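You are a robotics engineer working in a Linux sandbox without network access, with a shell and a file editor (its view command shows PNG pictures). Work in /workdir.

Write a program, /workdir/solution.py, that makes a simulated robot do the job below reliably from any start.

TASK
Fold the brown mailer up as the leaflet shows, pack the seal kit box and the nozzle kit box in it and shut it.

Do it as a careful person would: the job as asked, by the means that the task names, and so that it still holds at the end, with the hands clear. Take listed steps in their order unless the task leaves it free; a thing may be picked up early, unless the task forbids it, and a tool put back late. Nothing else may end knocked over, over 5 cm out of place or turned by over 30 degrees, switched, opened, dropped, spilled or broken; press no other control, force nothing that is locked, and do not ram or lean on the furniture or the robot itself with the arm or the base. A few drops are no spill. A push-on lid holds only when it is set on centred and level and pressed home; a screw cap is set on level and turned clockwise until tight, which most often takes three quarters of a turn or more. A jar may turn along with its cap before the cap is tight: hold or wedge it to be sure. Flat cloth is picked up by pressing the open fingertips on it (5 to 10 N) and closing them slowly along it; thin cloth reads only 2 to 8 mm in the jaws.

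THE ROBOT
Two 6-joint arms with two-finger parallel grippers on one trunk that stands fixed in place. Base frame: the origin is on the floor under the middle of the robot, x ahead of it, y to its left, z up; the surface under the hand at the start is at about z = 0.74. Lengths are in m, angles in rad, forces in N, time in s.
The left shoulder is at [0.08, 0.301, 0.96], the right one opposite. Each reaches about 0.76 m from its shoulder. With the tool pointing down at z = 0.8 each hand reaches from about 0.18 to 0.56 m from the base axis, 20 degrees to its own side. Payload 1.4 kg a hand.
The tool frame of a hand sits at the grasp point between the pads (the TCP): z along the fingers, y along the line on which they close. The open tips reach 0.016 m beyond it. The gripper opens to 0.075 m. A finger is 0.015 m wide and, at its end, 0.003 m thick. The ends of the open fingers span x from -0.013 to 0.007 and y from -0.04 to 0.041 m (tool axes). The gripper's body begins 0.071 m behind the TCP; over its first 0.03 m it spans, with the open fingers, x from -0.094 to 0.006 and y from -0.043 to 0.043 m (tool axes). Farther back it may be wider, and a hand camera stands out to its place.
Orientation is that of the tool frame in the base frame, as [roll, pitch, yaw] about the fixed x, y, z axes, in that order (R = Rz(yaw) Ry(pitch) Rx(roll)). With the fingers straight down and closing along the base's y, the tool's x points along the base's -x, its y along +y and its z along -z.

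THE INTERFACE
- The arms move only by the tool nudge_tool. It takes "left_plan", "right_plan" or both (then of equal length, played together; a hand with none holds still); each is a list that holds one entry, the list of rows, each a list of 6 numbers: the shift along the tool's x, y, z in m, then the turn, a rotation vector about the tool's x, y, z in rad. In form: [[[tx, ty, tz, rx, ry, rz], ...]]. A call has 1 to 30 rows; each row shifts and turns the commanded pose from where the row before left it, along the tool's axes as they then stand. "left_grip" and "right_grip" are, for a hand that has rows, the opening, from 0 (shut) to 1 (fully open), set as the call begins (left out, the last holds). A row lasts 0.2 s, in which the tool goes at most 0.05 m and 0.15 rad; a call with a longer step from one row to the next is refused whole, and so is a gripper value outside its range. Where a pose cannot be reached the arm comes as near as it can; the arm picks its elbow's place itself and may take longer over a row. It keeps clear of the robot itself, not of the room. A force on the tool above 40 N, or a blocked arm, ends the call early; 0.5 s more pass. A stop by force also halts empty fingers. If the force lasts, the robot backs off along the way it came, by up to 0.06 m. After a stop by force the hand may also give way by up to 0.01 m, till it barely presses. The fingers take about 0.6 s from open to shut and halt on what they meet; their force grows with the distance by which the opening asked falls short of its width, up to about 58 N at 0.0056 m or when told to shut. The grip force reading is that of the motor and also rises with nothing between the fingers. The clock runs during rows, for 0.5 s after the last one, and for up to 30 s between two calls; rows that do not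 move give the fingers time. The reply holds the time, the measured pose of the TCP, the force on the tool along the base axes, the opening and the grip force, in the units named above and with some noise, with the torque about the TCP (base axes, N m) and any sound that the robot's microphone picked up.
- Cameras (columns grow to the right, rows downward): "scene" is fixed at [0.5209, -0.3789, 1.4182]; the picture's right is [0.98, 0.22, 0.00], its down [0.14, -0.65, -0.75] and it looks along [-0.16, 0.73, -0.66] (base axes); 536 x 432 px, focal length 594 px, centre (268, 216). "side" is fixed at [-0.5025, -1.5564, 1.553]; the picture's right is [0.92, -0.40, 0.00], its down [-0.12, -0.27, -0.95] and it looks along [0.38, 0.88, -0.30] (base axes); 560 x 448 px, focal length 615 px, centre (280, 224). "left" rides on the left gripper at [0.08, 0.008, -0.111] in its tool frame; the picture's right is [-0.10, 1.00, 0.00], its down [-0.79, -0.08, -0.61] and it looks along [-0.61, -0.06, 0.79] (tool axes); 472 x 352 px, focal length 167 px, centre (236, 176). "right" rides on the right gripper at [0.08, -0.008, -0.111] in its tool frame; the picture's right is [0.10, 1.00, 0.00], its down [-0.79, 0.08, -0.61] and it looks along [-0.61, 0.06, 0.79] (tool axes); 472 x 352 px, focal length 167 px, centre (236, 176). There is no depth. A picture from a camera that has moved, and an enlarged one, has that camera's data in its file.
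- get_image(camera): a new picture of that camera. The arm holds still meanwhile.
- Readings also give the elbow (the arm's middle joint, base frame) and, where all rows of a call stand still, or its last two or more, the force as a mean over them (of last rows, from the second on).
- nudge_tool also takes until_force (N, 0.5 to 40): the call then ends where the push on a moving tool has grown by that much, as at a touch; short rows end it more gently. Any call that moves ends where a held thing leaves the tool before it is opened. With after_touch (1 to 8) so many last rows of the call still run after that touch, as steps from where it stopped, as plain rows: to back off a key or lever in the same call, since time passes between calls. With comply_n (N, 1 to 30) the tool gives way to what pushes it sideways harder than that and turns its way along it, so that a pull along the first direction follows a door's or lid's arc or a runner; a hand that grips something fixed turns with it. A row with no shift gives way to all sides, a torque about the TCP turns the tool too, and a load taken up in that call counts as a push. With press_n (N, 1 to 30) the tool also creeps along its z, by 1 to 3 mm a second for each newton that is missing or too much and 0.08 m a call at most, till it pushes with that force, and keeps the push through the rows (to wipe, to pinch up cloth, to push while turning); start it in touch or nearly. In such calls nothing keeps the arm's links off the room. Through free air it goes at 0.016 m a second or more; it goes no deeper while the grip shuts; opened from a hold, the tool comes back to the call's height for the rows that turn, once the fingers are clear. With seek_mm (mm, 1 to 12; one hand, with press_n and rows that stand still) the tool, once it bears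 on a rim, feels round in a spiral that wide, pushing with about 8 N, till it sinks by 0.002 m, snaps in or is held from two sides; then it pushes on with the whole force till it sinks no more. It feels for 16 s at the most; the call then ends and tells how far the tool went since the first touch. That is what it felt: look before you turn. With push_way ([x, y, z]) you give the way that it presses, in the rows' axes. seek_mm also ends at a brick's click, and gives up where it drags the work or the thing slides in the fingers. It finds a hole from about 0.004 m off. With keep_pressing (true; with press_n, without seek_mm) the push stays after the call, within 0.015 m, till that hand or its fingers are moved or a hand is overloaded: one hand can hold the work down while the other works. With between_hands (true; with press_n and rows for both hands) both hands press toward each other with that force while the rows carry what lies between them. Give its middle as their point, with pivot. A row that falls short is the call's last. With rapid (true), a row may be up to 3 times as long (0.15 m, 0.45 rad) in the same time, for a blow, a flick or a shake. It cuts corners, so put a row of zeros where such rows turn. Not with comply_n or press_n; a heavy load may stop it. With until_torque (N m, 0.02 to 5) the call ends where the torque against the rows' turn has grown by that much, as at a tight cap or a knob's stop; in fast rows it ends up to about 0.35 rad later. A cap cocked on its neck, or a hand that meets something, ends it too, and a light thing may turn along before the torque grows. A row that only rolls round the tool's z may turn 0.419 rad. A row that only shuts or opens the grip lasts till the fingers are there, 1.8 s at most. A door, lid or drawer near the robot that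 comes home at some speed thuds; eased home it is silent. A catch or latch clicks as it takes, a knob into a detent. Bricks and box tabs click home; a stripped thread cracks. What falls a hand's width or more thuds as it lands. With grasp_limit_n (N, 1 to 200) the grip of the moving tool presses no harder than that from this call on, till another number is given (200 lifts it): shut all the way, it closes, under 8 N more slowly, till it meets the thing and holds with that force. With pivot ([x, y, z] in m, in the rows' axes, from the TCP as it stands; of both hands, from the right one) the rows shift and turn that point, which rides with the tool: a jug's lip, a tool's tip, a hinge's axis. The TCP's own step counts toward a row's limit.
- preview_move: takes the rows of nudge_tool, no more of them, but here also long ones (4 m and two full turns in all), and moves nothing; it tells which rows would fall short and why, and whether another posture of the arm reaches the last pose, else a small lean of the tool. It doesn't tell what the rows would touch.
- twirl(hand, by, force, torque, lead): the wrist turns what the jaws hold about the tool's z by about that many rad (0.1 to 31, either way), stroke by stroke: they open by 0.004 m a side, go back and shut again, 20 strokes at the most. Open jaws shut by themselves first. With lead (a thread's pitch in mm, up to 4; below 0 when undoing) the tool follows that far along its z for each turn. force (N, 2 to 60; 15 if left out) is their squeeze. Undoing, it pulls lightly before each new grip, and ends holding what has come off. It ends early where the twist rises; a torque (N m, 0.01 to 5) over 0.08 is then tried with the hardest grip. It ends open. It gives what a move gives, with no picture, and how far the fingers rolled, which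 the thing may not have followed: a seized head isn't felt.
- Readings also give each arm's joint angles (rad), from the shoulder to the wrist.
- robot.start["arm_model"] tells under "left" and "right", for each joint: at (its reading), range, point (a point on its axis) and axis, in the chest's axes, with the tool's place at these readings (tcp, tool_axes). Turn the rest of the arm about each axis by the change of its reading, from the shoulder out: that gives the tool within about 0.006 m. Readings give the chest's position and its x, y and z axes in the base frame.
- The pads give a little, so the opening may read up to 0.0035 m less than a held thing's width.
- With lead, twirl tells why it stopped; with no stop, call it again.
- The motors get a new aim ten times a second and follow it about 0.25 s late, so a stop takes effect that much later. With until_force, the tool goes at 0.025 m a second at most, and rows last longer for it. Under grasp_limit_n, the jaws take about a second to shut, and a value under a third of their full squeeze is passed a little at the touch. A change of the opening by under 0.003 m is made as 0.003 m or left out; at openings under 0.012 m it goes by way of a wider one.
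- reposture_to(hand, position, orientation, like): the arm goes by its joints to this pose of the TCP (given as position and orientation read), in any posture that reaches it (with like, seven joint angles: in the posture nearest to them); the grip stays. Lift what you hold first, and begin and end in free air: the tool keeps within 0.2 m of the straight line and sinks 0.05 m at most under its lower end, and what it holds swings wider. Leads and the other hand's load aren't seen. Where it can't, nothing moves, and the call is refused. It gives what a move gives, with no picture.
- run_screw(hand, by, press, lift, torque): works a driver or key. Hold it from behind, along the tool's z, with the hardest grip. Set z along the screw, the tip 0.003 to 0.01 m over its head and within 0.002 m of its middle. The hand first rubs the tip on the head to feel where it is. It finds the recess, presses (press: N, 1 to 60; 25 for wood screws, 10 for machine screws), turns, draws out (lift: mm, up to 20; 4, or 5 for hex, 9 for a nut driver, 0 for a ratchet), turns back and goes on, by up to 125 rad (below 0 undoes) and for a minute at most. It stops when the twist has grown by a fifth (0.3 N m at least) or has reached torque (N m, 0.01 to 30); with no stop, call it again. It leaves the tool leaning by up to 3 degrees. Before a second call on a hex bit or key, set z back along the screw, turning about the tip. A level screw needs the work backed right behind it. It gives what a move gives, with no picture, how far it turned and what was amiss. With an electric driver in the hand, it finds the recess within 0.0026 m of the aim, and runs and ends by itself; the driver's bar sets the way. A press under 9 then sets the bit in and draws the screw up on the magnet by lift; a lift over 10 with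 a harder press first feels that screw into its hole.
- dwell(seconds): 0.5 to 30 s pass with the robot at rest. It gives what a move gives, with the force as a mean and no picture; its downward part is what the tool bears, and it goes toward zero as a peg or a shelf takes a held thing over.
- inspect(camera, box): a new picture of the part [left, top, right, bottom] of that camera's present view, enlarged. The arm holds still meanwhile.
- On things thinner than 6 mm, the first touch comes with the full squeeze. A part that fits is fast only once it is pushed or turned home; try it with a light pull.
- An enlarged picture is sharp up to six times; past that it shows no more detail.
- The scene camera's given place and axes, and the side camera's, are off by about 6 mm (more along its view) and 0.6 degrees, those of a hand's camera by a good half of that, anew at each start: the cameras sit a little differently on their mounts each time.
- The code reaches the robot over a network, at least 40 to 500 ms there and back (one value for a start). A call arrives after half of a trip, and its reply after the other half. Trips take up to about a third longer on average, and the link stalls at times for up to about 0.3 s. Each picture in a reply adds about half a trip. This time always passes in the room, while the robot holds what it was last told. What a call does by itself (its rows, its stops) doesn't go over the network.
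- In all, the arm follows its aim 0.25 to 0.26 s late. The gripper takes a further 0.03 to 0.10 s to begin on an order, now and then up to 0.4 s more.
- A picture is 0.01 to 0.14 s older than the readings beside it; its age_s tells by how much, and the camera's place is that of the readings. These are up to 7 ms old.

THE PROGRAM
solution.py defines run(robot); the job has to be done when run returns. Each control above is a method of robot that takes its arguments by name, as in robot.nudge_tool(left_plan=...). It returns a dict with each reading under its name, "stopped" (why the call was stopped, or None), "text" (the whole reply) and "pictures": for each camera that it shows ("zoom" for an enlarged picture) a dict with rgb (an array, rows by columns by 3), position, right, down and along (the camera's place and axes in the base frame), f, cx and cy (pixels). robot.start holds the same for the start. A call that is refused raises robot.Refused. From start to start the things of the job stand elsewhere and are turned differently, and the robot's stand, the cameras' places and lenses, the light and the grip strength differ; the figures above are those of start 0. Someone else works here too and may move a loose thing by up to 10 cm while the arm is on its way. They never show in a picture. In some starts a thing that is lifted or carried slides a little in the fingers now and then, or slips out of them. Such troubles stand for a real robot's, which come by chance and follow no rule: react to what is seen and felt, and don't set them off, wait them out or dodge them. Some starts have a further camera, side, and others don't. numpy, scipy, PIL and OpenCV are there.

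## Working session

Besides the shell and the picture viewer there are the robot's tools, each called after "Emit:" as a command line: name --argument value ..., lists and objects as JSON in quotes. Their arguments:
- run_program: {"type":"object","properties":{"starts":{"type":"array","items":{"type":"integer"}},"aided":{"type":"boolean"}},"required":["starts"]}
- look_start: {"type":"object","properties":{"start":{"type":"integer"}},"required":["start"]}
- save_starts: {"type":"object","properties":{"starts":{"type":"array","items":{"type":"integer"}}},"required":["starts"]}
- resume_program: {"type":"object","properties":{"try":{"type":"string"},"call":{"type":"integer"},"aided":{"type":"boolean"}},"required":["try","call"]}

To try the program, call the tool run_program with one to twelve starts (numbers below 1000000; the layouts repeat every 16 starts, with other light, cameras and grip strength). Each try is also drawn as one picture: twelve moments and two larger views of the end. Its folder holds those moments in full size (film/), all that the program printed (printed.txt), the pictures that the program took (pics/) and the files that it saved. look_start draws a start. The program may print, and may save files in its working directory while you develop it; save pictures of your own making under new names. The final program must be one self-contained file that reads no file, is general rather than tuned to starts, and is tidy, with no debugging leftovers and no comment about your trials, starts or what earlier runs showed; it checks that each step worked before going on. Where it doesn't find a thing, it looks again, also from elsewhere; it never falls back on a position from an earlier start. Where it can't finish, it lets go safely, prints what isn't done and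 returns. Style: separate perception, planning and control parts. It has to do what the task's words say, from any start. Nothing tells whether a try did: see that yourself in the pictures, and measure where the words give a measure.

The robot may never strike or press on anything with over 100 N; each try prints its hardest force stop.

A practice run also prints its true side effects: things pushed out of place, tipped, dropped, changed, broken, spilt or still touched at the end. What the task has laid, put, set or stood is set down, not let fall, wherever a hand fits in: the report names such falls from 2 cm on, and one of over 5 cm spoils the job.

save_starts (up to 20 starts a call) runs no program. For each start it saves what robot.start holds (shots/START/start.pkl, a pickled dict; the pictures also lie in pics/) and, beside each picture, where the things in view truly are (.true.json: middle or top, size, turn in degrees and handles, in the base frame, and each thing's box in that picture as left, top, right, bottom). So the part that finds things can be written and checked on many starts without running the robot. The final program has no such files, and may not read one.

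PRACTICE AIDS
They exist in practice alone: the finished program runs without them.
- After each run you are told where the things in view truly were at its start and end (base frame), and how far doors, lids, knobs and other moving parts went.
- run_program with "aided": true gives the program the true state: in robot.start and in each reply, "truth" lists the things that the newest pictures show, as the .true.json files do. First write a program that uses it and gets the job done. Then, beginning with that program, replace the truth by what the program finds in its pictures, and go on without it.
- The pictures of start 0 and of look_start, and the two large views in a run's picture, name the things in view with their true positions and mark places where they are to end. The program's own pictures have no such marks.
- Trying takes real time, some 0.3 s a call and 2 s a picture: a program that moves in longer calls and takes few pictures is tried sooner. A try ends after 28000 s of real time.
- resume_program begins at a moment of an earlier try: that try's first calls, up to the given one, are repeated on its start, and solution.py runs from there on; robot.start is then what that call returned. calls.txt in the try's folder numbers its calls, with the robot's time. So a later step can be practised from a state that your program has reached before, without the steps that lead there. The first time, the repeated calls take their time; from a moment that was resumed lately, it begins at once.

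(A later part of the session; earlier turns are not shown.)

```bash
cd /workdir && cat p/g_strokes.py
```

```text
# ======================================================================================
# Planning: the strokes that fold the card
# ======================================================================================

def sprung_back(bend):
    """The angle at which a crease comes to rest after being held at this one."""
    return .65 * max(bend - 12, 0)


@dataclass
class Roll:
    """One hand raises a flap: a finger pins the card behind the crease while the other carries the edge round.

    The hand leans over and back several times, and takes the edge higher up on its finger each time.
    """
    flap: str
    length: float           # from the crease to the edge that is pushed
    spots: tuple            # places along the crease
    lean: float
    end: float
    held: tuple
    rest: float = 0.0       # the flap's angle before the lean

    @property
    def behind(self):
        """How far behind the crease the card is pinned."""
        return min(FULL_OPENING - 4.5 - self.length * cos(max(self.rest - 12, 0)), 20)

    def carried(self, lean):
        """The angle to which the flap is carried if its edge does not slide on the finger."""
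        return min(self.end, lean + np.degrees(np.arcsin(min(1, sin(self.rest) + self.behind / self.length * sin(lean)))))

    def opening(self, lean, angle):
        return max(self.behind * cos(lean) + self.length * cos(angle - lean), BOARD)

    def tool(self, notes, lean, opening, height=0.0):
        """The hand's pose, and the point of it that pins the card."""
        panel = PANELS[self.flap]
        spot, flip, pitch = (np.asarray(notes[name]) for name in ("spot", "flip", "pitch"))
        across = np.multiply.outer(flip, panel.axis)
        upright = pose(axes=np.stack([across, np.cross(-Z, across), np.broadcast_to(-Z, across.shape)], -1))
        pin = np.stack([TIP_HALF_WIDTH * np.sign(pitch), -np.sign(upright[..., :3, 1] @ panel.out) * opening / 2, 0 * flip], -1)
        on_card = panel.pivot - self.behind * panel.out + np.multiply.outer(spot, np.abs(panel.axis)) + (BOARD / 2 + height) * Z
        return pose(on_card) @ turn(panel.axis, lean) @ upright @ turn(Y, -pitch) @ pose(-pin), pin

    def strokes(self, angles):
        notes = dict(zip(("spot", "flip", "pitch"), grid(self.spots, (1, -1), np.arange(-40, 46, 5))))
        first, last = replace(self, rest=angles[self.flap]), replace(self, rest=sprung_back(self.end) / 2)
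        lean, rest = self.lean, sprung_back(self.end)
        stations = [(first, 0, FULL_OPENING, 30, first.rest), (first, -3, FULL_OPENING, 0, first.rest),
                    (first, lean, self.opening(lean, lean), 0, lean), (last, 0, FULL_OPENING, 0, last.rest),
                    (last, lean, last.opening(lean, self.end), 0, self.end), (last, lean / 2, FULL_OPENING, 5, rest)]
        return Strokes(np.stack([station[0].tool(notes, *station[1:4])[0] for station in stations], 1),
                       [station[2] for station in stations], [{**angles, self.flap: station[4]} for station in stations],
                       (notes["pitch"] / 35) ** 2, held=self.held, notes=notes)


def edge_grasps(notes, y, outward):
    """Hand poses that take a panel of the flat blank by its faces, over an edge that runs along x."""
    across = np.multiply.outer(notes["flip"], X)
    inward = np.broadcast_to(-outward * Y, across.shape)
    axes = np.stack([across, np.cross(inward, across), inward], -1)
    return pose(np.multiply.outer(notes["x"], X) + (0, y, BOARD / 2), axes) @ turn(Y, notes["pitch"])


def wall_holds(angles):
    """Ways to take the raised front wall by its faces."""
    notes = dict(zip(("x", "flip", "pitch"), grid((-50, -28, 28, 50), (1, -1), (-30, -15, 0, 15, 30))))
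    tools = panel_poses({"front": np.clip(angles["front"], 80, 90)})["front"] @ edge_grasps(notes, 24 - LID_Y, -1)
    return Strokes(np.stack([tools @ pose(-40 * Z), tools], 1), 26, [angles] * 2, (notes["pitch"] / 35) ** 2 + (notes["x"] / 100) ** 2,
                   held=("front",), notes=notes)


@lru_cache
def attitudes(most_lean=60):
    """Hand orientations all round, leaning up to so far from straight down, with their leans."""
    rows = [(lean, toward, roll) for lean in np.arange(0, most_lean + 1, 10.0)
            for toward in np.linspace(0, 360, max(1, round(28 * sin(lean))), endpoint=False) for roll in range(0, 360, 15)]
    lean, toward, roll = np.array(rows).T
    return turn(heading(toward + 90), lean) @ turn(Z, roll) @ TOOL_DOWN, lean


def crease_moment(flap, angle, rest):
    """What it takes to hold a crease at this angle, in N mm."""
    panel = PANELS[flap]
    length = np.ptp(panel.outline[np.abs((panel.outline - panel.hinge) @ panel.outward) < 2] @ panel.axis[:2])
    return .022 * length * max(0, angle - max(rest, sprung_back(angle)))


def shank(pad, back):
    """Points along the edges of the lower part of the fingers; pad and back scale a finger's thickness along y."""
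    return np.vstack([along_edges([(x0, y * TIP_THICKNESS, 0), (x1, y * 7.5, -31), (x2, y * 16, -63)], 3.5, False)
                      for x0, x1, x2 in ((6.3, 6.3, 6.3), (-6, -31, -63)) for y in (pad, back)])


def from_behind(flap, place, axes, spot, points, gap=0.0):
    """Poses with these axes at which the points just touch the outer face of a panel, their origin behind `spot`."""
    axes = pose(axes=inverse(place) @ axes)
    points = points @ axes[..., :3, :3].swapaxes(-1, -2)
    depth = np.where(PANELS[flap].covers(points[..., :2] + spot[..., None, :]), points[..., 2], 0).max(-1)
    return place @ pose(np.concatenate([spot, -(depth + gap)[..., None]], -1), axes)


@dataclass
class Sweep:
    """The shut fingers push a flap round its crease from behind while the other hand holds the card down."""
    flap: str
    spots: tuple            # where the fingertips push, as points of the flat blank
    end: float
    angles: dict

    def state(self, angle):
        return {**self.angles, self.flap: angle}

    def axes(self, notes, angle):
        crease = panel_poses(self.angles)[self.flap][:3, :3] @ PANELS[self.flap].axis
        return turn(crease, notes["follow"] * (angle - self.angles[self.flap])) @ notes["axes"]

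    def tool(self, notes, angle, gap=0.0):
        return from_behind(self.flap, panel_poses(self.state(angle))[self.flap], self.axes(notes, angle), notes["spot"], shank(1, -1), gap)

    def normal(self, angle):
        return panel_poses(self.state(angle))[self.flap][:3, 2]

    def force(self, notes, angle):
        panel = PANELS[self.flap]
        lever = (notes["spot"] - panel.hinge) @ panel.outward
        return crease_moment(self.flap, angle, self.angles[self.flap]) / lever * self.normal(angle)

    def strokes(self):
        axes, _ = attitudes()
        which, spot, follow = grid(range(len(axes)), range(len(self.spots)), (0, .2, .4, .6))
        notes = {"axes": axes[which.astype(int)], "spot": vec(*self.spots)[spot.astype(int)], "follow": follow}
        stations = [(self.angles[self.flap], 8)] + [(angle, 0) for angle in np.linspace(self.angles[self.flap], self.end, 5)]
        tips_lead = np.all([self.axes(notes, angle)[:, :3, 2] @ self.normal(angle) > sin(np.interp(angle, (0, 110), (-25, 12)))
                            for angle, _ in stations], 0)
        notes = {name: values[tips_lead] for name, values in notes.items()}
        tools = np.stack([self.tool(notes, *station) for station in stations], 1)
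        return Strokes(tools, 0, [self.state(angle) for angle, _ in stations],
                       (1 + tools[:, :, 2, 2]).mean(1) + .2 * spot[tips_lead] + .5 * notes["follow"], held=(self.flap,), notes=notes)


@dataclass
class Hoist:
    """One hand takes the raised tuck flap, draws the lid and the back wall up by it and bows the wall over."""
    angles: dict
    DEPTH = 30
    FARTHEST = 8            # the station at which the crease is left to set

    def stations(self, lean):
        """Angles of back wall, lid and tuck flap, and the force across the lid."""
        way = [(self.angles["back"], 0, lean, 0), (15, 6, lean, 1), (35, 7, lean, 1.2), (55, 7, lean, 1.3), (75, 7, lean / 2, 1.4),
               (95, 6, 0, 1.6), (114, 5, 5, 1.8), (130, 5, 15, 1.9), (146, 5, 28, 2), (115, 2, 12, .8), (88, 0, 0, 0)]
        return [(back, lid, 90 + lean - back - lid, force) for back, lid, lean, force in way]

    def state(self, station):
        return {**self.angles, **dict(zip(("back", "lid", "tuck"), station))}

    def tool(self, notes, station):
        return panel_poses(self.state(station))["tuck"] @ edge_grasps(notes, TUCK_END - self.DEPTH, 1)

    @staticmethod
    def force(station):
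        return apply(turn(X, station[0] + station[1]), (0, .5, station[3]))

    def strokes(self, lean):
        notes = dict(zip(("x", "flip", "pitch"), grid((-30, 0, 30), (1, -1), (-30, -15, 0, 15, 30))))
        notes["lean"] = np.full(len(notes["x"]), float(lean))
        stations = self.stations(lean)
        stations = stations[:1] + stations + stations[-1:]
        tools = np.stack([self.tool(notes, station) for station in stations], 1)
        tools[:, [0, -1]] = tools[:, [0, -1]] @ pose(-(self.DEPTH + 10) * Z)
        return Strokes(tools, [56, 56] + [BOARD] * (len(stations) - 3) + [30], [self.state(station) for station in stations],
                       (notes["pitch"] / 30) ** 2 + (notes["x"] / 40) ** 2 + (lean / 30) ** 2, held=("tuck",), notes=notes)


@dataclass
class Wrap:
    """One finger scoops a side up and rolls its inner wall over; the other backs the outer wall for the pinch."""
    side: str
    angles: dict
    REACH = 199             # where on the blank the fingertip pushes

    def stations(self):
        """Angle of the outer wall, fold of the inner wall against it, the hand's lean, and its opening unless that follows."""
        rise = [(outer, 0, lean, 0) for outer, lean in np.linspace((self.angles[self.side + " outer"], 55), (92, 45), 6)]
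        return rise + [(92, 15, 45, 25), (91, 35, 45, 55), (90, 55, 45, 75), (90, 74, 45, None), (90, 90, 40, None),
                       (90, 105, 34, None), (90, 120, 27, None), (90, 135, 20, None), (90, 150, 12, None),
                       (90, 165, 6, None), (90, 180, 0, None)]

    def state(self, station):
        top = np.interp(station[1], (0, 130, 150, 180), (0, 120, 120, 90))
        return {**self.angles, self.side + " outer": station[0], self.side + " top": top, self.side + " inner": station[1] - top}

    def tool(self, notes, station, gap=0.0):
        """The hand's pose and opening."""
        s, (_, _, lean, opening), flip, flap = SIDES[self.side], station, np.asarray(notes["flip"]), self.side + " inner"
        axes = turn(Y, s * lean) @ turn(Z, 90 * s * flip) @ TOOL_DOWN @ turn(Y, notes["pitch"])
        spot = np.stack([np.full(flip.shape, s * self.REACH), notes["y"]], -1)
        finger = shank(0, 1) * np.stack([flip ** 0, flip, flip ** 0], -1)[..., None, :]
        tool = from_behind(flap, panel_poses(self.state(station))[flap], axes, spot, finger, gap)
        if opening is None:
            opening = np.minimum((OUTER_X + BOARD / 2 - s * tool[..., 0, 3]) / cos(lean), FULL_OPENING)
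        return tool @ pose(np.multiply.outer(-flip * opening / 2, Y)), opening + 0 * flip

    def force(self, station):
        outer, fold, _, opening = station
        return turn(PANELS[self.side + " outer"].axis, outer + fold)[:3, 2] * (0 if opening is None else 1.8 if fold else .7)

    def strokes(self):
        notes = dict(zip(("y", "flip", "pitch"), grid((-24, -12, 0, 12), (1, -1), range(-40, 41, 10))))
        stations = self.stations()[::2]
        tools, openings = (np.stack(part, 1) for part in zip(self.tool(notes, stations[0], 7), *(self.tool(notes, station) for station in stations)))
        tools = np.concatenate([pose(35 * SIDES[self.side] * X + 8 * Z) @ tools[:, :1], tools], 1)
        return Strokes(tools, np.c_[openings[:, 0], openings], [self.angles] * 2 + [self.state(station) for station in stations],
                       (notes["pitch"] / 35) ** 2 + (notes["y"] / 30) ** 2,
                       held=tuple(f"{self.side} {name}" for name in ("outer", "top", "inner", "front ear", "back ear")), notes=notes)


def rocked(side, angle):
    """The mailer's place when it is tipped onto one side, which bends that side's crease against the table."""
    edge = vec(SIDES[side] * OUTER_X, 0, 0)
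    return pose(edge + min(angle / 5, 3) * Z) @ turn(Y, SIDES[side] * angle) @ pose(-edge)


def ear_holds(wall, side, angles):
    """Ways to stand the front or back wall upright by one of its ears."""
    ear, outward = f"{side} {wall} ear", PANELS[wall].outward[1]
    notes = dict(zip(("x", "flip", "pitch"), grid(SIDES[side] * vec(112, 119), (1, -1), range(-60, 61, 5))))
    states = [angles] * 2 + [{**angles, wall: angle, ear: 90} for angle in ((angles[wall] + 92) / 2, 92, 82, 82)]
    tools = np.stack([panel_poses(state)[ear] @ edge_grasps(notes, outward * 91, outward) for state in states], 1)
    tools[:, [0, -1]] = tools[:, [0, -1]] @ pose(-32 * Z)
    return Strokes(tools, (24, 24, BOARD, BOARD, BOARD, 24), states, (1 + tools[:, :, 2, 2]).mean(1), held=(ear,), notes=notes)


def pins(spots, states):
    """Ways to hold the card down with the shut fingertips. Each spot is a point, with a cost for holding there."""
    axes, lean = (values[::2] for values in attitudes(40))
    spot, which = (values.astype(int) for values in grid(range(len(spots)), range(len(axes))))
    spots, axes = vec(*spots)[spot], axes[which]
    corner = -np.clip(axes[:, 2, :3] * 8, -1, 1) * (TIP_HALF_WIDTH, TIP_THICKNESS, 0)
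    tools = pose(spots[:, :3], axes) @ pose(-corner)
    return Strokes(np.repeat(tools[:, None], len(states), 1), 0, states, spots[:, 3] + (lean[which] / 45) ** 2,
                   touched=("floor",) + tuple(f"{side} {name}" for side in SIDES for name in ("outer", "top", "inner")), notes={"at": corner})


def choose_hold(routes, scene):
    """The first of these routes, each a list of places, along which a hand can lead the mailer; that hand and its hold."""
    holds = wall_holds(scene.angles)
    clear = {hand: clear_of_card(holds, hand, scene.contents) for hand in HANDS}
    for places in map(np.array, routes):
        options = []
        for hand, hold in clear.items():
            tools = np.concatenate([hold.tools[:, :1], places @ hold.tools[:, 1:], places[-1] @ hold.tools[:, :1]], 1)
            moved = replace(hold, tools=tools, openings=hold.openings[0, 0])
            options.append((hand, clear_of_room(within_reach(moved, hand, scene.mailer), hand, scene).best(1)))
        options = [option for option in options if len(option[1])]
        if options:
            return places, *min(options, key=lambda option: option[1].cost[0])
    raise Trouble("no arm can lead the mailer that way")


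def choose_pair(strokes, holds, scene, until=None):
    """The hand and candidate for a stroke, and the candidate for the other hand to hold the card meanwhile."""
    best, least = None, np.inf
    for hand in HANDS:
        options = feasible(strokes, hand, scene)
        holders = feasible(holds, OTHER[hand], scene) if len(options) else []
        log('   options', hand, len(options), options.cost[:1], len(holders))
        for number in np.unique(np.geomspace(1, len(options), 14).astype(int) - 1) if len(holders) else ():
            option = options[number:number + 1]
            if option.cost[0] + holders.cost[0] < least:
                hold = clear_of_arm(holders, OTHER[hand], scene.mailer, swept_points(option, hand, scene.mailer, until)).best(1)
                if len(hold) and option.cost[0] + hold.cost[0] < least:
                    best, least = (hand, option, hold), option.cost[0] + hold.cost[0]
    if best is None:
        raise Trouble("the arms cannot make the stroke together")
    return best


def choose(kinds, scene):
    """Of several kinds of stroke, each with its candidates: the kind, the hand and the candidate that do best."""
    options = [(kind, hand, feasible(strokes, hand, scene)[:1]) for kind, strokes in kinds for hand in HANDS]
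    options = [option for option in options if len(option[2])]
    if not options:
        raise Trouble("no arm can make the stroke")
    return min(options, key=lambda option: option[2].cost[0])
```

```bash
cd /workdir && cat p/j_job.py dev/e6.py dev/harness.py
```

```text
# ======================================================================================
# The job
# ======================================================================================

PARKED = {hand: pose((270, -MIRROR[hand] * 360, 1000), TOOL_DOWN) for hand in HANDS}


class Job:
    def __init__(self, arms, scene):
        self.arms, self.scene = arms, scene

    def park(self, *hands):
        for hand in hands:
            if apart(self.arms.last[hand].tool, PARKED[hand])[0] > 5:
                self.arms.travel(hand, PARKED[hand], self.arms.opening(hand), self.scene)

    def roll_up(self, roll, wait=10, squeeze=9, press=22):
        arms, mailer = self.arms, self.scene.mailer
        _, hand, stroke = choose([(roll, roll.strokes(self.scene.angles))], self.scene)
        notes = stroke.first_notes()
        log('roll', roll.flap, hand, notes, stroke.cost)

        def way(lean, opening, height=0.0, force=press, pull=0.0):
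            tool, pin = roll.tool(notes, lean, opening, height)
            return Way(mailer @ tool, -force * Z - pull * mailer[:3, :3] @ PANELS[roll.flap].out, pin)

        roll = replace(roll, rest=self.scene.angles[roll.flap])
        self.park(OTHER[hand])
        arms.travel(hand, way(-3.5, FULL_OPENING, 12).tool, FULL_OPENING, self.scene)
        for _ in range(7):
            flat = roll.rest < 8
            leans = (-3.5, 0, 3, 6, 10, 18, 26, min(34, roll.lean)) if flat else np.linspace(0, roll.lean, 7)
            arms.move({hand: [way(leans[0], FULL_OPENING, force=0), way(leans[0], FULL_OPENING)]}, step=5)
            ways = [way(lean, roll.opening(lean, roll.carried(lean)) - 3, pull=3) for lean in leans]
            arms.move({hand: ways[:1]}, rest=5, openings={hand: 48 if flat else 0}, grasp_limit_n=squeeze)
            w0 = arms.opening(hand)
            arms.move({hand: ways[1:]}, swing=2.5 if flat else 4.5, rest=1)
            self.tips(hand, f'rest {roll.rest:.0f} w0 {w0:.1f}')
            bend = roll.carried(leans[-1]) if arms.opening(hand) > 50 or not flat else 0
            if bend - leans[-1] > 40 and roll.end > 120:
                arms.move({hand: [way(roll.lean, BOARD)]}, step=10, rest=2, grasp_limit_n=2 * squeeze)
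                if arms.opening(hand) < 20:
                    bend = roll.end
            if bend >= roll.end:
                arms.wait(wait)
                self.snap('held')
            arms.move({hand: [way(leans[-1] * .9, FULL_OPENING, 0, press / 2)]}, step=15, rest=1, openings={hand: FULL_OPENING},
                      grasp_limit_n=200)
            arms.move({hand: [way(leans[-1] * .6, FULL_OPENING, 0, 4), way(leans[-1] * .3, FULL_OPENING, 6, 0)]})
            roll = replace(roll, rest=max(roll.rest, sprung_back(bend) * (1 if bend >= roll.end else .85)))
            if bend >= roll.end:
                break
        self.scene.angles[roll.flap] = roll.rest
        self.look()
        self.snap('released')

    def hold_down(self, hand, hold, press=14):
        tool, at = self.scene.mailer @ hold.tools[0, 0], hold.notes["at"][0]
        self.arms.travel(hand, pose(10 * Z) @ tool, hold.openings[0, 0], self.scene)
        self.arms.move({hand: [Way(tool, at=at), Way(tool, -press * Z, at)]}, step=5)

    def let_go(self, hand):
        tool = self.arms.last[hand].tool
        self.arms.move({hand: [Way(tool), Way(pose(10 * Z) @ tool)]})

    def sweep(self, sweep, spots, wait=10, beyond=10, watch=0, press=0, hold_force=14):
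        arms, mailer, start = self.arms, self.scene.mailer, sweep.angles[sweep.flap]
        strokes = sweep.strokes()
        hand, stroke, hold = choose_pair(strokes, pins(spots, strokes.states[1::2]), self.scene)
        notes = {name: values[0] for name, values in stroke.notes.items()}
        log('sweep', sweep.flap, hand, notes['spot'], notes['follow'], 'z', notes['axes'][:3, 2], 'x', notes['axes'][:3, 0], stroke.cost, 'hold', place_of(hold.tools[0, 0]), hold.tools[0, 0, :3, 0], hold.cost)

        def way(angle, gap=0.0):
            return Way(mailer @ sweep.tool(notes, angle, gap), mailer[:3, :3] @ sweep.force(notes, angle))

        self.park(*HANDS)
        self.hold_down(OTHER[hand], hold, hold_force)
        arms.travel(hand, way(start, 8).tool, 0, self.scene)
        self.info('ready')
        path = np.linspace(start, sweep.end + beyond, 13)
        for part in np.array_split(path, watch or 1):
            arms.move({hand: [way(angle) for angle in part]}, step=5)
            if watch: self.snap(f'{part[-1]:.0f}')
        if press:
            self.snap('over')
            normal = unit(mailer[:3, :3] @ sweep.normal(sweep.end) - 3 * Z)
            arms.move({hand: [Way(way(sweep.end + 8).tool, press * normal)]}, rest=4)
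            arms.move({hand: [Way(way(sweep.end).tool, press * .6 * normal)]})
        arms.wait(wait)
        self.snap('held')
        back = [Way(way(angle).tool) for angle in np.linspace(sweep.end, sprung_back(sweep.end), 4)]
        arms.move({hand: back + [Way(way(sprung_back(sweep.end), 8).tool)]}, step=5)
        self.scene.angles[sweep.flap] = sprung_back(sweep.end)
        self.look()
        self.snap('released')
        self.let_go(OTHER[hand])

    def hoist(self, watch=0):
        arms, mailer, hoist = self.arms, self.scene.mailer, Hoist(dict(self.scene.angles))
        strokes = hoist.strokes(0) + hoist.strokes(12) + hoist.strokes(-10)
        spots = [(s * x, y, BOARD, (x - 130) / 20 - y / 100) for s in (1, -1) for x in (130, 138) for y in (-32, -18)]
        hand, stroke, hold = choose_pair(strokes, pins(spots, strokes.states[6:10]), self.scene)
        notes = stroke.first_notes()
        log('hoist', hand, notes, stroke.cost, 'hold', place_of(hold.tools[0, 0]), hold.tools[0, 0, :3, 0], hold.tools[0, 0, :3, 2], hold.cost)
        stations = hoist.stations(notes["lean"])
        ways = [Way(mailer @ hoist.tool(notes, station), mailer[:3, :3] @ hoist.force(station), (TUCK_END - TUCK_Y - hoist.DEPTH) * Z) for station in stations]
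        self.park(*HANDS)
        self.hold_down(OTHER[hand], hold, 18)
        arms.travel(hand, mailer @ stroke.tools[0, 0], stroke.openings[0, 0], self.scene)
        arms.move({hand: ways[:1]})
        arms.grip(hand, 0, rest=4)
        if arms.opening(hand) < .8 and 'DRY' not in globals():
            raise Trouble("the tuck flap is not in the hand")
        for k in range(1, len(ways)):
            arms.move({hand: ways[k:k + 1]}, step=10, swing=5)
            if watch and k in (1, 3, 5, 7, 8): self.snap(str(stations[k][:3]))
            if k == hoist.FARTHEST:
                arms.wait(10)
        arms.grip(hand, stroke.openings[0, -1])
        arms.move({hand: [Way(mailer @ stroke.tools[0, -1])]})
        self.scene.angles.update(back=82, lid=0, tuck=0)
        self.let_go(OTHER[hand])
        self.look()
        self.snap('released')

    def stand_wall(self, wall):
        arms, mailer = self.arms, self.scene.mailer
        side, hand, stroke = choose([(side, ear_holds(wall, side, self.scene.angles)) for side in SIDES], self.scene)
        above, grip, half, upright, rest, away = mailer @ stroke.tools[0]
        log('stand', wall, side, hand, stroke.first_notes(), stroke.cost)
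        self.park(OTHER[hand])
        arms.travel(hand, above, stroke.openings[0, 0], self.scene)
        arms.move({hand: [Way(grip)]})
        arms.grip(hand, 0, 40, rest=5)
        self.snap('on', ('scene',))
        arms.move({hand: [Way(grip, -4 * Z), Way(half, -4 * Z), Way(upright, -6 * Z)]}, swing=4, rest=5)
        self.snap('upright', ('scene',))
        arms.move({hand: [Way(rest, -1 * Z)]}, swing=4)
        arms.grip(hand, stroke.openings[0, -1])
        arms.move({hand: [Way(away)]})
        self.scene.angles.update(stroke.states[-1])
        self.snap('up')

    def wrap_side(self, side, spots, watch=()):
        arms, mailer, wrap = self.arms, self.scene.mailer, Wrap(side, dict(self.scene.angles))
        strokes = wrap.strokes()
        hand, stroke, hold = choose_pair(strokes, pins(spots, strokes.states[2::3]), self.scene)
        notes = stroke.first_notes()
        log('wrap', side, hand, notes, stroke.cost, 'hold', place_of(hold.tools[0, 0]), hold.tools[0, 0, :3, 0], hold.tools[0, 0, :3, 2], hold.cost)
        self.park(*HANDS)
        self.hold_down(OTHER[hand], hold)
        arms.travel(hand, mailer @ stroke.tools[0, 0], 0, self.scene)
        arms.move({hand: [Way(mailer @ stroke.tools[0, 1])]})
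        for k, station in enumerate(wrap.stations()):
            tool, opening = wrap.tool(notes, station)
            arms.move({hand: [Way(mailer @ tool, mailer[:3, :3] @ wrap.force(station))]}, step=9, openings={hand: opening}, grasp_limit_n=200)
            if k in (0, 5, 8, 11, 13, 14, 15, 16): self.snap(str(np.round(station[:2])), watch)
        arms.grip(hand, 0, 40)
        self.snap('pinched', watch)
        arms.grip(hand, 30)
        self.scene.angles.update(wrap.state(station))
        self.snap('open', watch)
        arms.move({hand: [Way(arms.last[hand].tool @ pose(-55 * Z))]})
        self.let_go(OTHER[hand])
        self.look()

    def lead(self, routes, watch=()):
        """Takes the mailer by its front wall along the first of the routes that an arm can follow."""
        arms, start = self.arms, self.scene.mailer
        places, hand, hold = choose_hold(routes, self.scene)
        above, grip = hold.tools[0, :2]
        log('lead', hand, hold.first_notes(), hold.cost)
        self.park(OTHER[hand])
        arms.travel(hand, start @ above, hold.openings[0, 0], self.scene)
        arms.move({hand: [Way(start @ grip)]})
        arms.grip(hand, 0, 40, rest=5)
        for k, part in enumerate(np.split(places, watch)):
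            arms.move({hand: [Way(start @ place @ grip) for place in part]}, step=10, swing=4, rest=3)
            if watch: self.snap(f'part {k}', ('scene',))
        self.scene.mailer = start @ places[-1]
        arms.grip(hand, hold.openings[0, 0])
        arms.move({hand: [Way(self.scene.mailer @ above)]})
        self.snap('led')
        self.look()

    def carry(self, goal):
        start = self.scene.mailer
        self.lead([[inverse(start) @ blend(start, goal, t) for t in np.linspace(0, part, 6)] for part in (1, .7, .5, .3)])

    def rock(self, side):
        self.lead([[rocked(side, part * most) for part in (0, .25, .5, .75, 1, .75, .5, .25, 0)] for most in (56, 48, 42)], (5,))
        self.scene.angles[side + " outer"] = max(self.scene.angles[side + " outer"], 15)
def main(j):
    Dev.c,Dev.half=(0,0,60),190
    for w,y in(('front',-104),('back',104)):
        j.sweep(Sweep(w,((60,y),(-60,y),(25,y),(-25,y)),148,dict(j.scene.angles)),[(s*x,yy,3,0) for s in(1,-1) for x in(130,140) for yy in(-32,-18,0,18,32)],beyond=0,press=18,hold_force=18); j.look(); j.save(w)
    Dev.c,Dev.half=(0,0,60),150
    j.carry(on_table(400,-15,-92)); j.save('carried')
    for name in ('left back ear','right back ear','right front ear','left front ear'):
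        s=SIDES[name.split()[0]]; y=-1 if 'front' in name else 1
        spots=[(-s*x,yy,3,x/200) for x in(35,55,70) for yy in (-20,-5,10)]
        j.sweep(Sweep(name,((s*122,63*y),(s*122,70*y)),140,dict(j.scene.angles)),spots); j.look()
    j.park(*HANDS); j.save('ears')
    Dev.c,Dev.half=(0,0,70),220
    j.rock('left'); j.rock('right'); j.save('rocked')
    Dev.c,Dev.half=(-90,0,50),130
    j.stand_wall('back'); j.park(*HANDS); j.look(); j.save('stood')
    j.wrap_side('left',[(x,y,3,(x+20)/150) for x in(30,50) for y in(-38,-20,0,20)],('scene',)); j.park(*HANDS); j.snap('side',('side','scene')); j.save('left')
# ---------------- development harness (aided) ----------------
import pickle,base64,zlib,time,traceback
np.set_printoptions(precision=1,suppress=True,linewidth=200,legacy='1.25')
LOG=open('log.txt','w')
def log(*a): print(*[round(float(x),2) if isinstance(x,(float,np.floating)) else x for x in a],file=LOG,flush=True)
TNAME={'front wall':'front','back wall':'back','lid':'lid','tuck flap':'tuck'}
for _s in SIDES: TNAME.update({f'{_s} front ear':f'{_s} front ear',f'{_s} back ear':f'{_s} back ear',f'{_s} outer wall':f'{_s} outer',f'{_s} wall top':f'{_s} top',f'{_s} inner wall':f'{_s} inner',f'{_s} lid wing':f'{_s} wing'})
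def short(n): return ''.join(w[0] for w in n.split()) if ' ' in n else n
class Dev:
    c=(0,70,80); half=210; n=0; k=0; things={}; tilt=0; cams={}
_call=Arms.call
def call(self,name,**kw):
    r=_call(self,name,**kw); Dev.n+=1
    extra=[l for l in r['text'].split('\n') if not l.startswith(('time','left_','right_','chest','stops so')) and 'joints allow' not in l]
    if extra and name in('nudge_tool','dwell'): log('   !',Dev.n,' | '.join(extra)[:300])
    return r
Arms.call=call
def absorb(truth,scene):
    pts=[];M=None
    for t in truth:
        n=t['name']
        if n=='brown mailer': M=t
        elif n[13:] in TNAME:
            p=TNAME[n[13:]]; scene.angles[p]=t['now']
            if p in('front','back','left outer','right outer','left top','right top','lid','tuck'): pts.append((p,np.array(t['pivot'])*1000))
        elif 'mailer' not in n and 'centre' in t: Dev.things[n if 'kit' in n else n+str(np.round(t['centre'][:2],2))]=t
    if M is None: return
    P=panel_poses(scene.angles); Dev.tilt=M['tilt']
    A=np.array([[0,0,0]]+[apply(P[p],PANELS[p].pivot) for p,_ in pts]); B=np.array([np.array(M['centre'])*1000]+[b for _,b in pts])
    x=least_squares(lambda x:np.r_[(apply(on_table(*x),A)-B)[:,:2].ravel(),wrap(x[2]-M['yaw'])],[*B[0,:2],M['yaw']],loss='soft_l1').x
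    scene.mailer=on_table(*x)
def true_ground(kits=True):
    C=Ground.centres(); H=np.zeros(Ground.SHAPE)
    for n,t in Dev.things.items():
        if 'leaflet' in n or 'kit' in n and t['foot_top_z'][0]>.7415: continue
        d=(C-np.array(t['centre'][:2])*1000)@turn(Z,t['yaw'])[:2,:2]
        H[(abs(d)<np.array(t['size'][:2])*500+3).all(-1)]=t['foot_top_z'][1]*1000-740
    u=C@unit(vec(1,-1)); H=np.maximum(H,np.clip((u-LEAF)*3.5,0,270))
    return Ground(H,u>LEAF-455)
LEAF=630
def look(self):
    tr=[]
    for c in Dev.cams: tr+=self.arms.call('get_image',camera=c)['truth']
    T,f,W,H=Dev.cams['scene']; d=apply(inverse(T)@self.scene.mailer,vec(0,30,50)); u=vec(W,H)/2+f*d[:2]/d[2]; hw=f*150/d[2]
    tr+=self.arms.call('inspect',camera='scene',box=[int(max(0,u[0]-hw)),int(max(0,u[1]-hw*.8)),int(min(W,u[0]+hw)),int(min(H,u[1]+hw*.8))])['truth']
    absorb(tr,self.scene); self.scene.ground=true_ground()
def info(self,lab=''):
    a=self.arms; Mi=inverse(self.scene.mailer)
    log(f'[{Dev.n}]',lab,*[f"{h[0].upper()} {place_of(Mi@a.tool(h))} err{Mi[:3,:3]@place_of(a.tool(h)-a.last[h].tool)} F{Mi[:3,:3]@a.reading[h+'_contact_force']} w{a.opening(h):.1f}" for h in HANDS if a.tool(h)[2,3]<990])
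def snap(self,lab,cams=('side',),c=None,half=None):
    c,half=c or Dev.c,half or Dev.half
    self.info(lab); sc=Scene(self.scene.mailer,{},None); tr=[]
    for cam in cams:
        if cam in HANDS: r=self.arms.call('get_image',camera=cam); im=r['pictures'][cam]['rgb']
        else:
            T,f,W,H=Dev.cams[cam]; d=apply(inverse(T)@self.scene.mailer,vec(*c)); u=vec(W,H)/2+f*d[:2]/d[2]; hw=f*half/d[2]
            r=self.arms.call('inspect',camera=cam,box=[int(max(0,u[0]-hw)),int(max(0,u[1]-hw*.8)),int(min(W,u[0]+hw)),int(min(H,u[1]+hw*.8))]); im=r['pictures']['zoom']['rgb']
        im=cv2.resize(im,(480,384),interpolation=cv2.INTER_AREA); cv2.putText(im,f'{Dev.n} {lab}',(4,18),0,.6,(255,255,0),2)
        cv2.imwrite(f's{Dev.k:03d}.png',im[...,::-1]); Dev.k+=1; tr+=r.get('truth',[])
    absorb(tr,sc); D=inverse(self.scene.mailer)@sc.mailer
    log('      ',f'dM={np.r_[place_of(D)[:2],yaw_of(D)]} tilt={Dev.tilt}',' '.join(f'{short(k)}={v:.0f}' for k,v in sc.angles.items() if abs(v)>.9))
def save(self,name):
    a=self.arms
    pickle.dump(dict(n=Dev.n,things=Dev.things,cams=Dev.cams,aim=a.aim,last={h:w.__dict__ for h,w in a.last.items()},models={h:m.__dict__ for h,m in a.models.items()},
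        mailer=self.scene.mailer,angles=self.scene.angles,contents=self.scene.contents,w={h:a.opening(h) for h in HANDS}),open(name+'.st','wb'))
    M=self.scene.mailer; log('SAVED',name,'call',Dev.n,'mailer',np.r_[place_of(M)[:2],yaw_of(M)])
Job.look,Job.info,Job.snap,Job.save=look,info,snap,save
def setup(robot):
    if STATE:
        d=pickle.loads(zlib.decompress(base64.b64decode(STATE))); a=Arms.__new__(Arms); a.robot,a.reading=robot,robot.start
        Dev.n,Dev.things,Dev.cams=d['n'],d['things'],d['cams']; a.aim=d['aim']; a.last={h:Way(**w) for h,w in d['last'].items()}; a.models={}
        for h,m in d['models'].items(): a.models[h]=ArmModel(h,None); a.models[h].__dict__.update(m)
        j=Job(a,Scene(d['mailer'],d['angles'],true_ground(),d['contents']))
        if 'left_position' not in a.reading: a.wait(.5)
        return j
    a=Arms(robot)
    for h in HANDS:
        x,cp,cR=map(np.array,MODELS[h]); x[6:9]*=1000; x[11:13]*=1000; x[19:22]*=1000
        a.models[h]=ArmModel(h,pose(cp*1000-16*Z,cR)); a.models[h].values=x; a.last[h]=Way(a.tool(h))
    Dev.cams={k:(picture_pose(p),p['f'],p['rgb'].shape[1],p['rgb'].shape[0]) for k,p in robot.start['pictures'].items() if k not in HANDS}
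    s=Scene(None,dict.fromkeys(PANELS,0.),None); absorb(robot.start['truth'],s); s.ground=true_ground()
    return Job(a,s)
def run(robot):
    j=setup(robot); t=time.time()
    try: main(j)
    except Exception as e: log('ABORT',traceback.format_exc()[-500:] if not isinstance(e,Trouble) else e); j.snap('abort',('side','scene'))
    log('took',time.time()-t)
def zoom(self,lab,cam,c,half):
    """close view round mailer-frame point c, with any camera"""
    if cam in HANDS:
        T=self.arms.models[cam].camera(self.arms.joints(cam)); f,W,H=167,472,352
    else: T,f,W,H=Dev.cams[cam]
    d=apply(inverse(T)@self.scene.mailer,vec(*c)); u=vec(W,H)/2+f*d[:2]/d[2]; hw=f*half/d[2]
    r=self.arms.call('inspect',camera=cam,box=[int(max(0,u[0]-hw)),int(max(0,u[1]-hw*.8)),int(min(W,u[0]+hw)),int(min(H,u[1]+hw*.8))]); im=r['pictures']['zoom']['rgb']
    im=cv2.resize(im,(480,384),interpolation=cv2.INTER_AREA); cv2.putText(im,f'{Dev.n} {lab}',(4,18),0,.6,(255,255,0),2)
    cv2.imwrite(f's{Dev.k:03d}.png',im[...,::-1]); Dev.k+=1
    log('      ',' '.join(f"{short(TNAME[t['name'][13:]])}={t['now']:.1f}" for t in r.get('truth',[]) if t['name'][13:] in TNAME and abs(t['now'])>.5))
Job.zoom=zoom
def tips(self,hand,lab=''):
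    a=self.arms; T=inverse(self.scene.mailer)@a.tool(hand); w=a.opening(hand)
    log(f'[{Dev.n}]',lab,'tips',apply(T,(0,w/2,0)),apply(T,(0,-w/2,0)),'z',T[:3,2]*57.3,'w',w,'g',a.reading[hand+'_grasp_force'],'F',np.array(a.reading[hand+'_contact_force']))
Job.tips=tips
```

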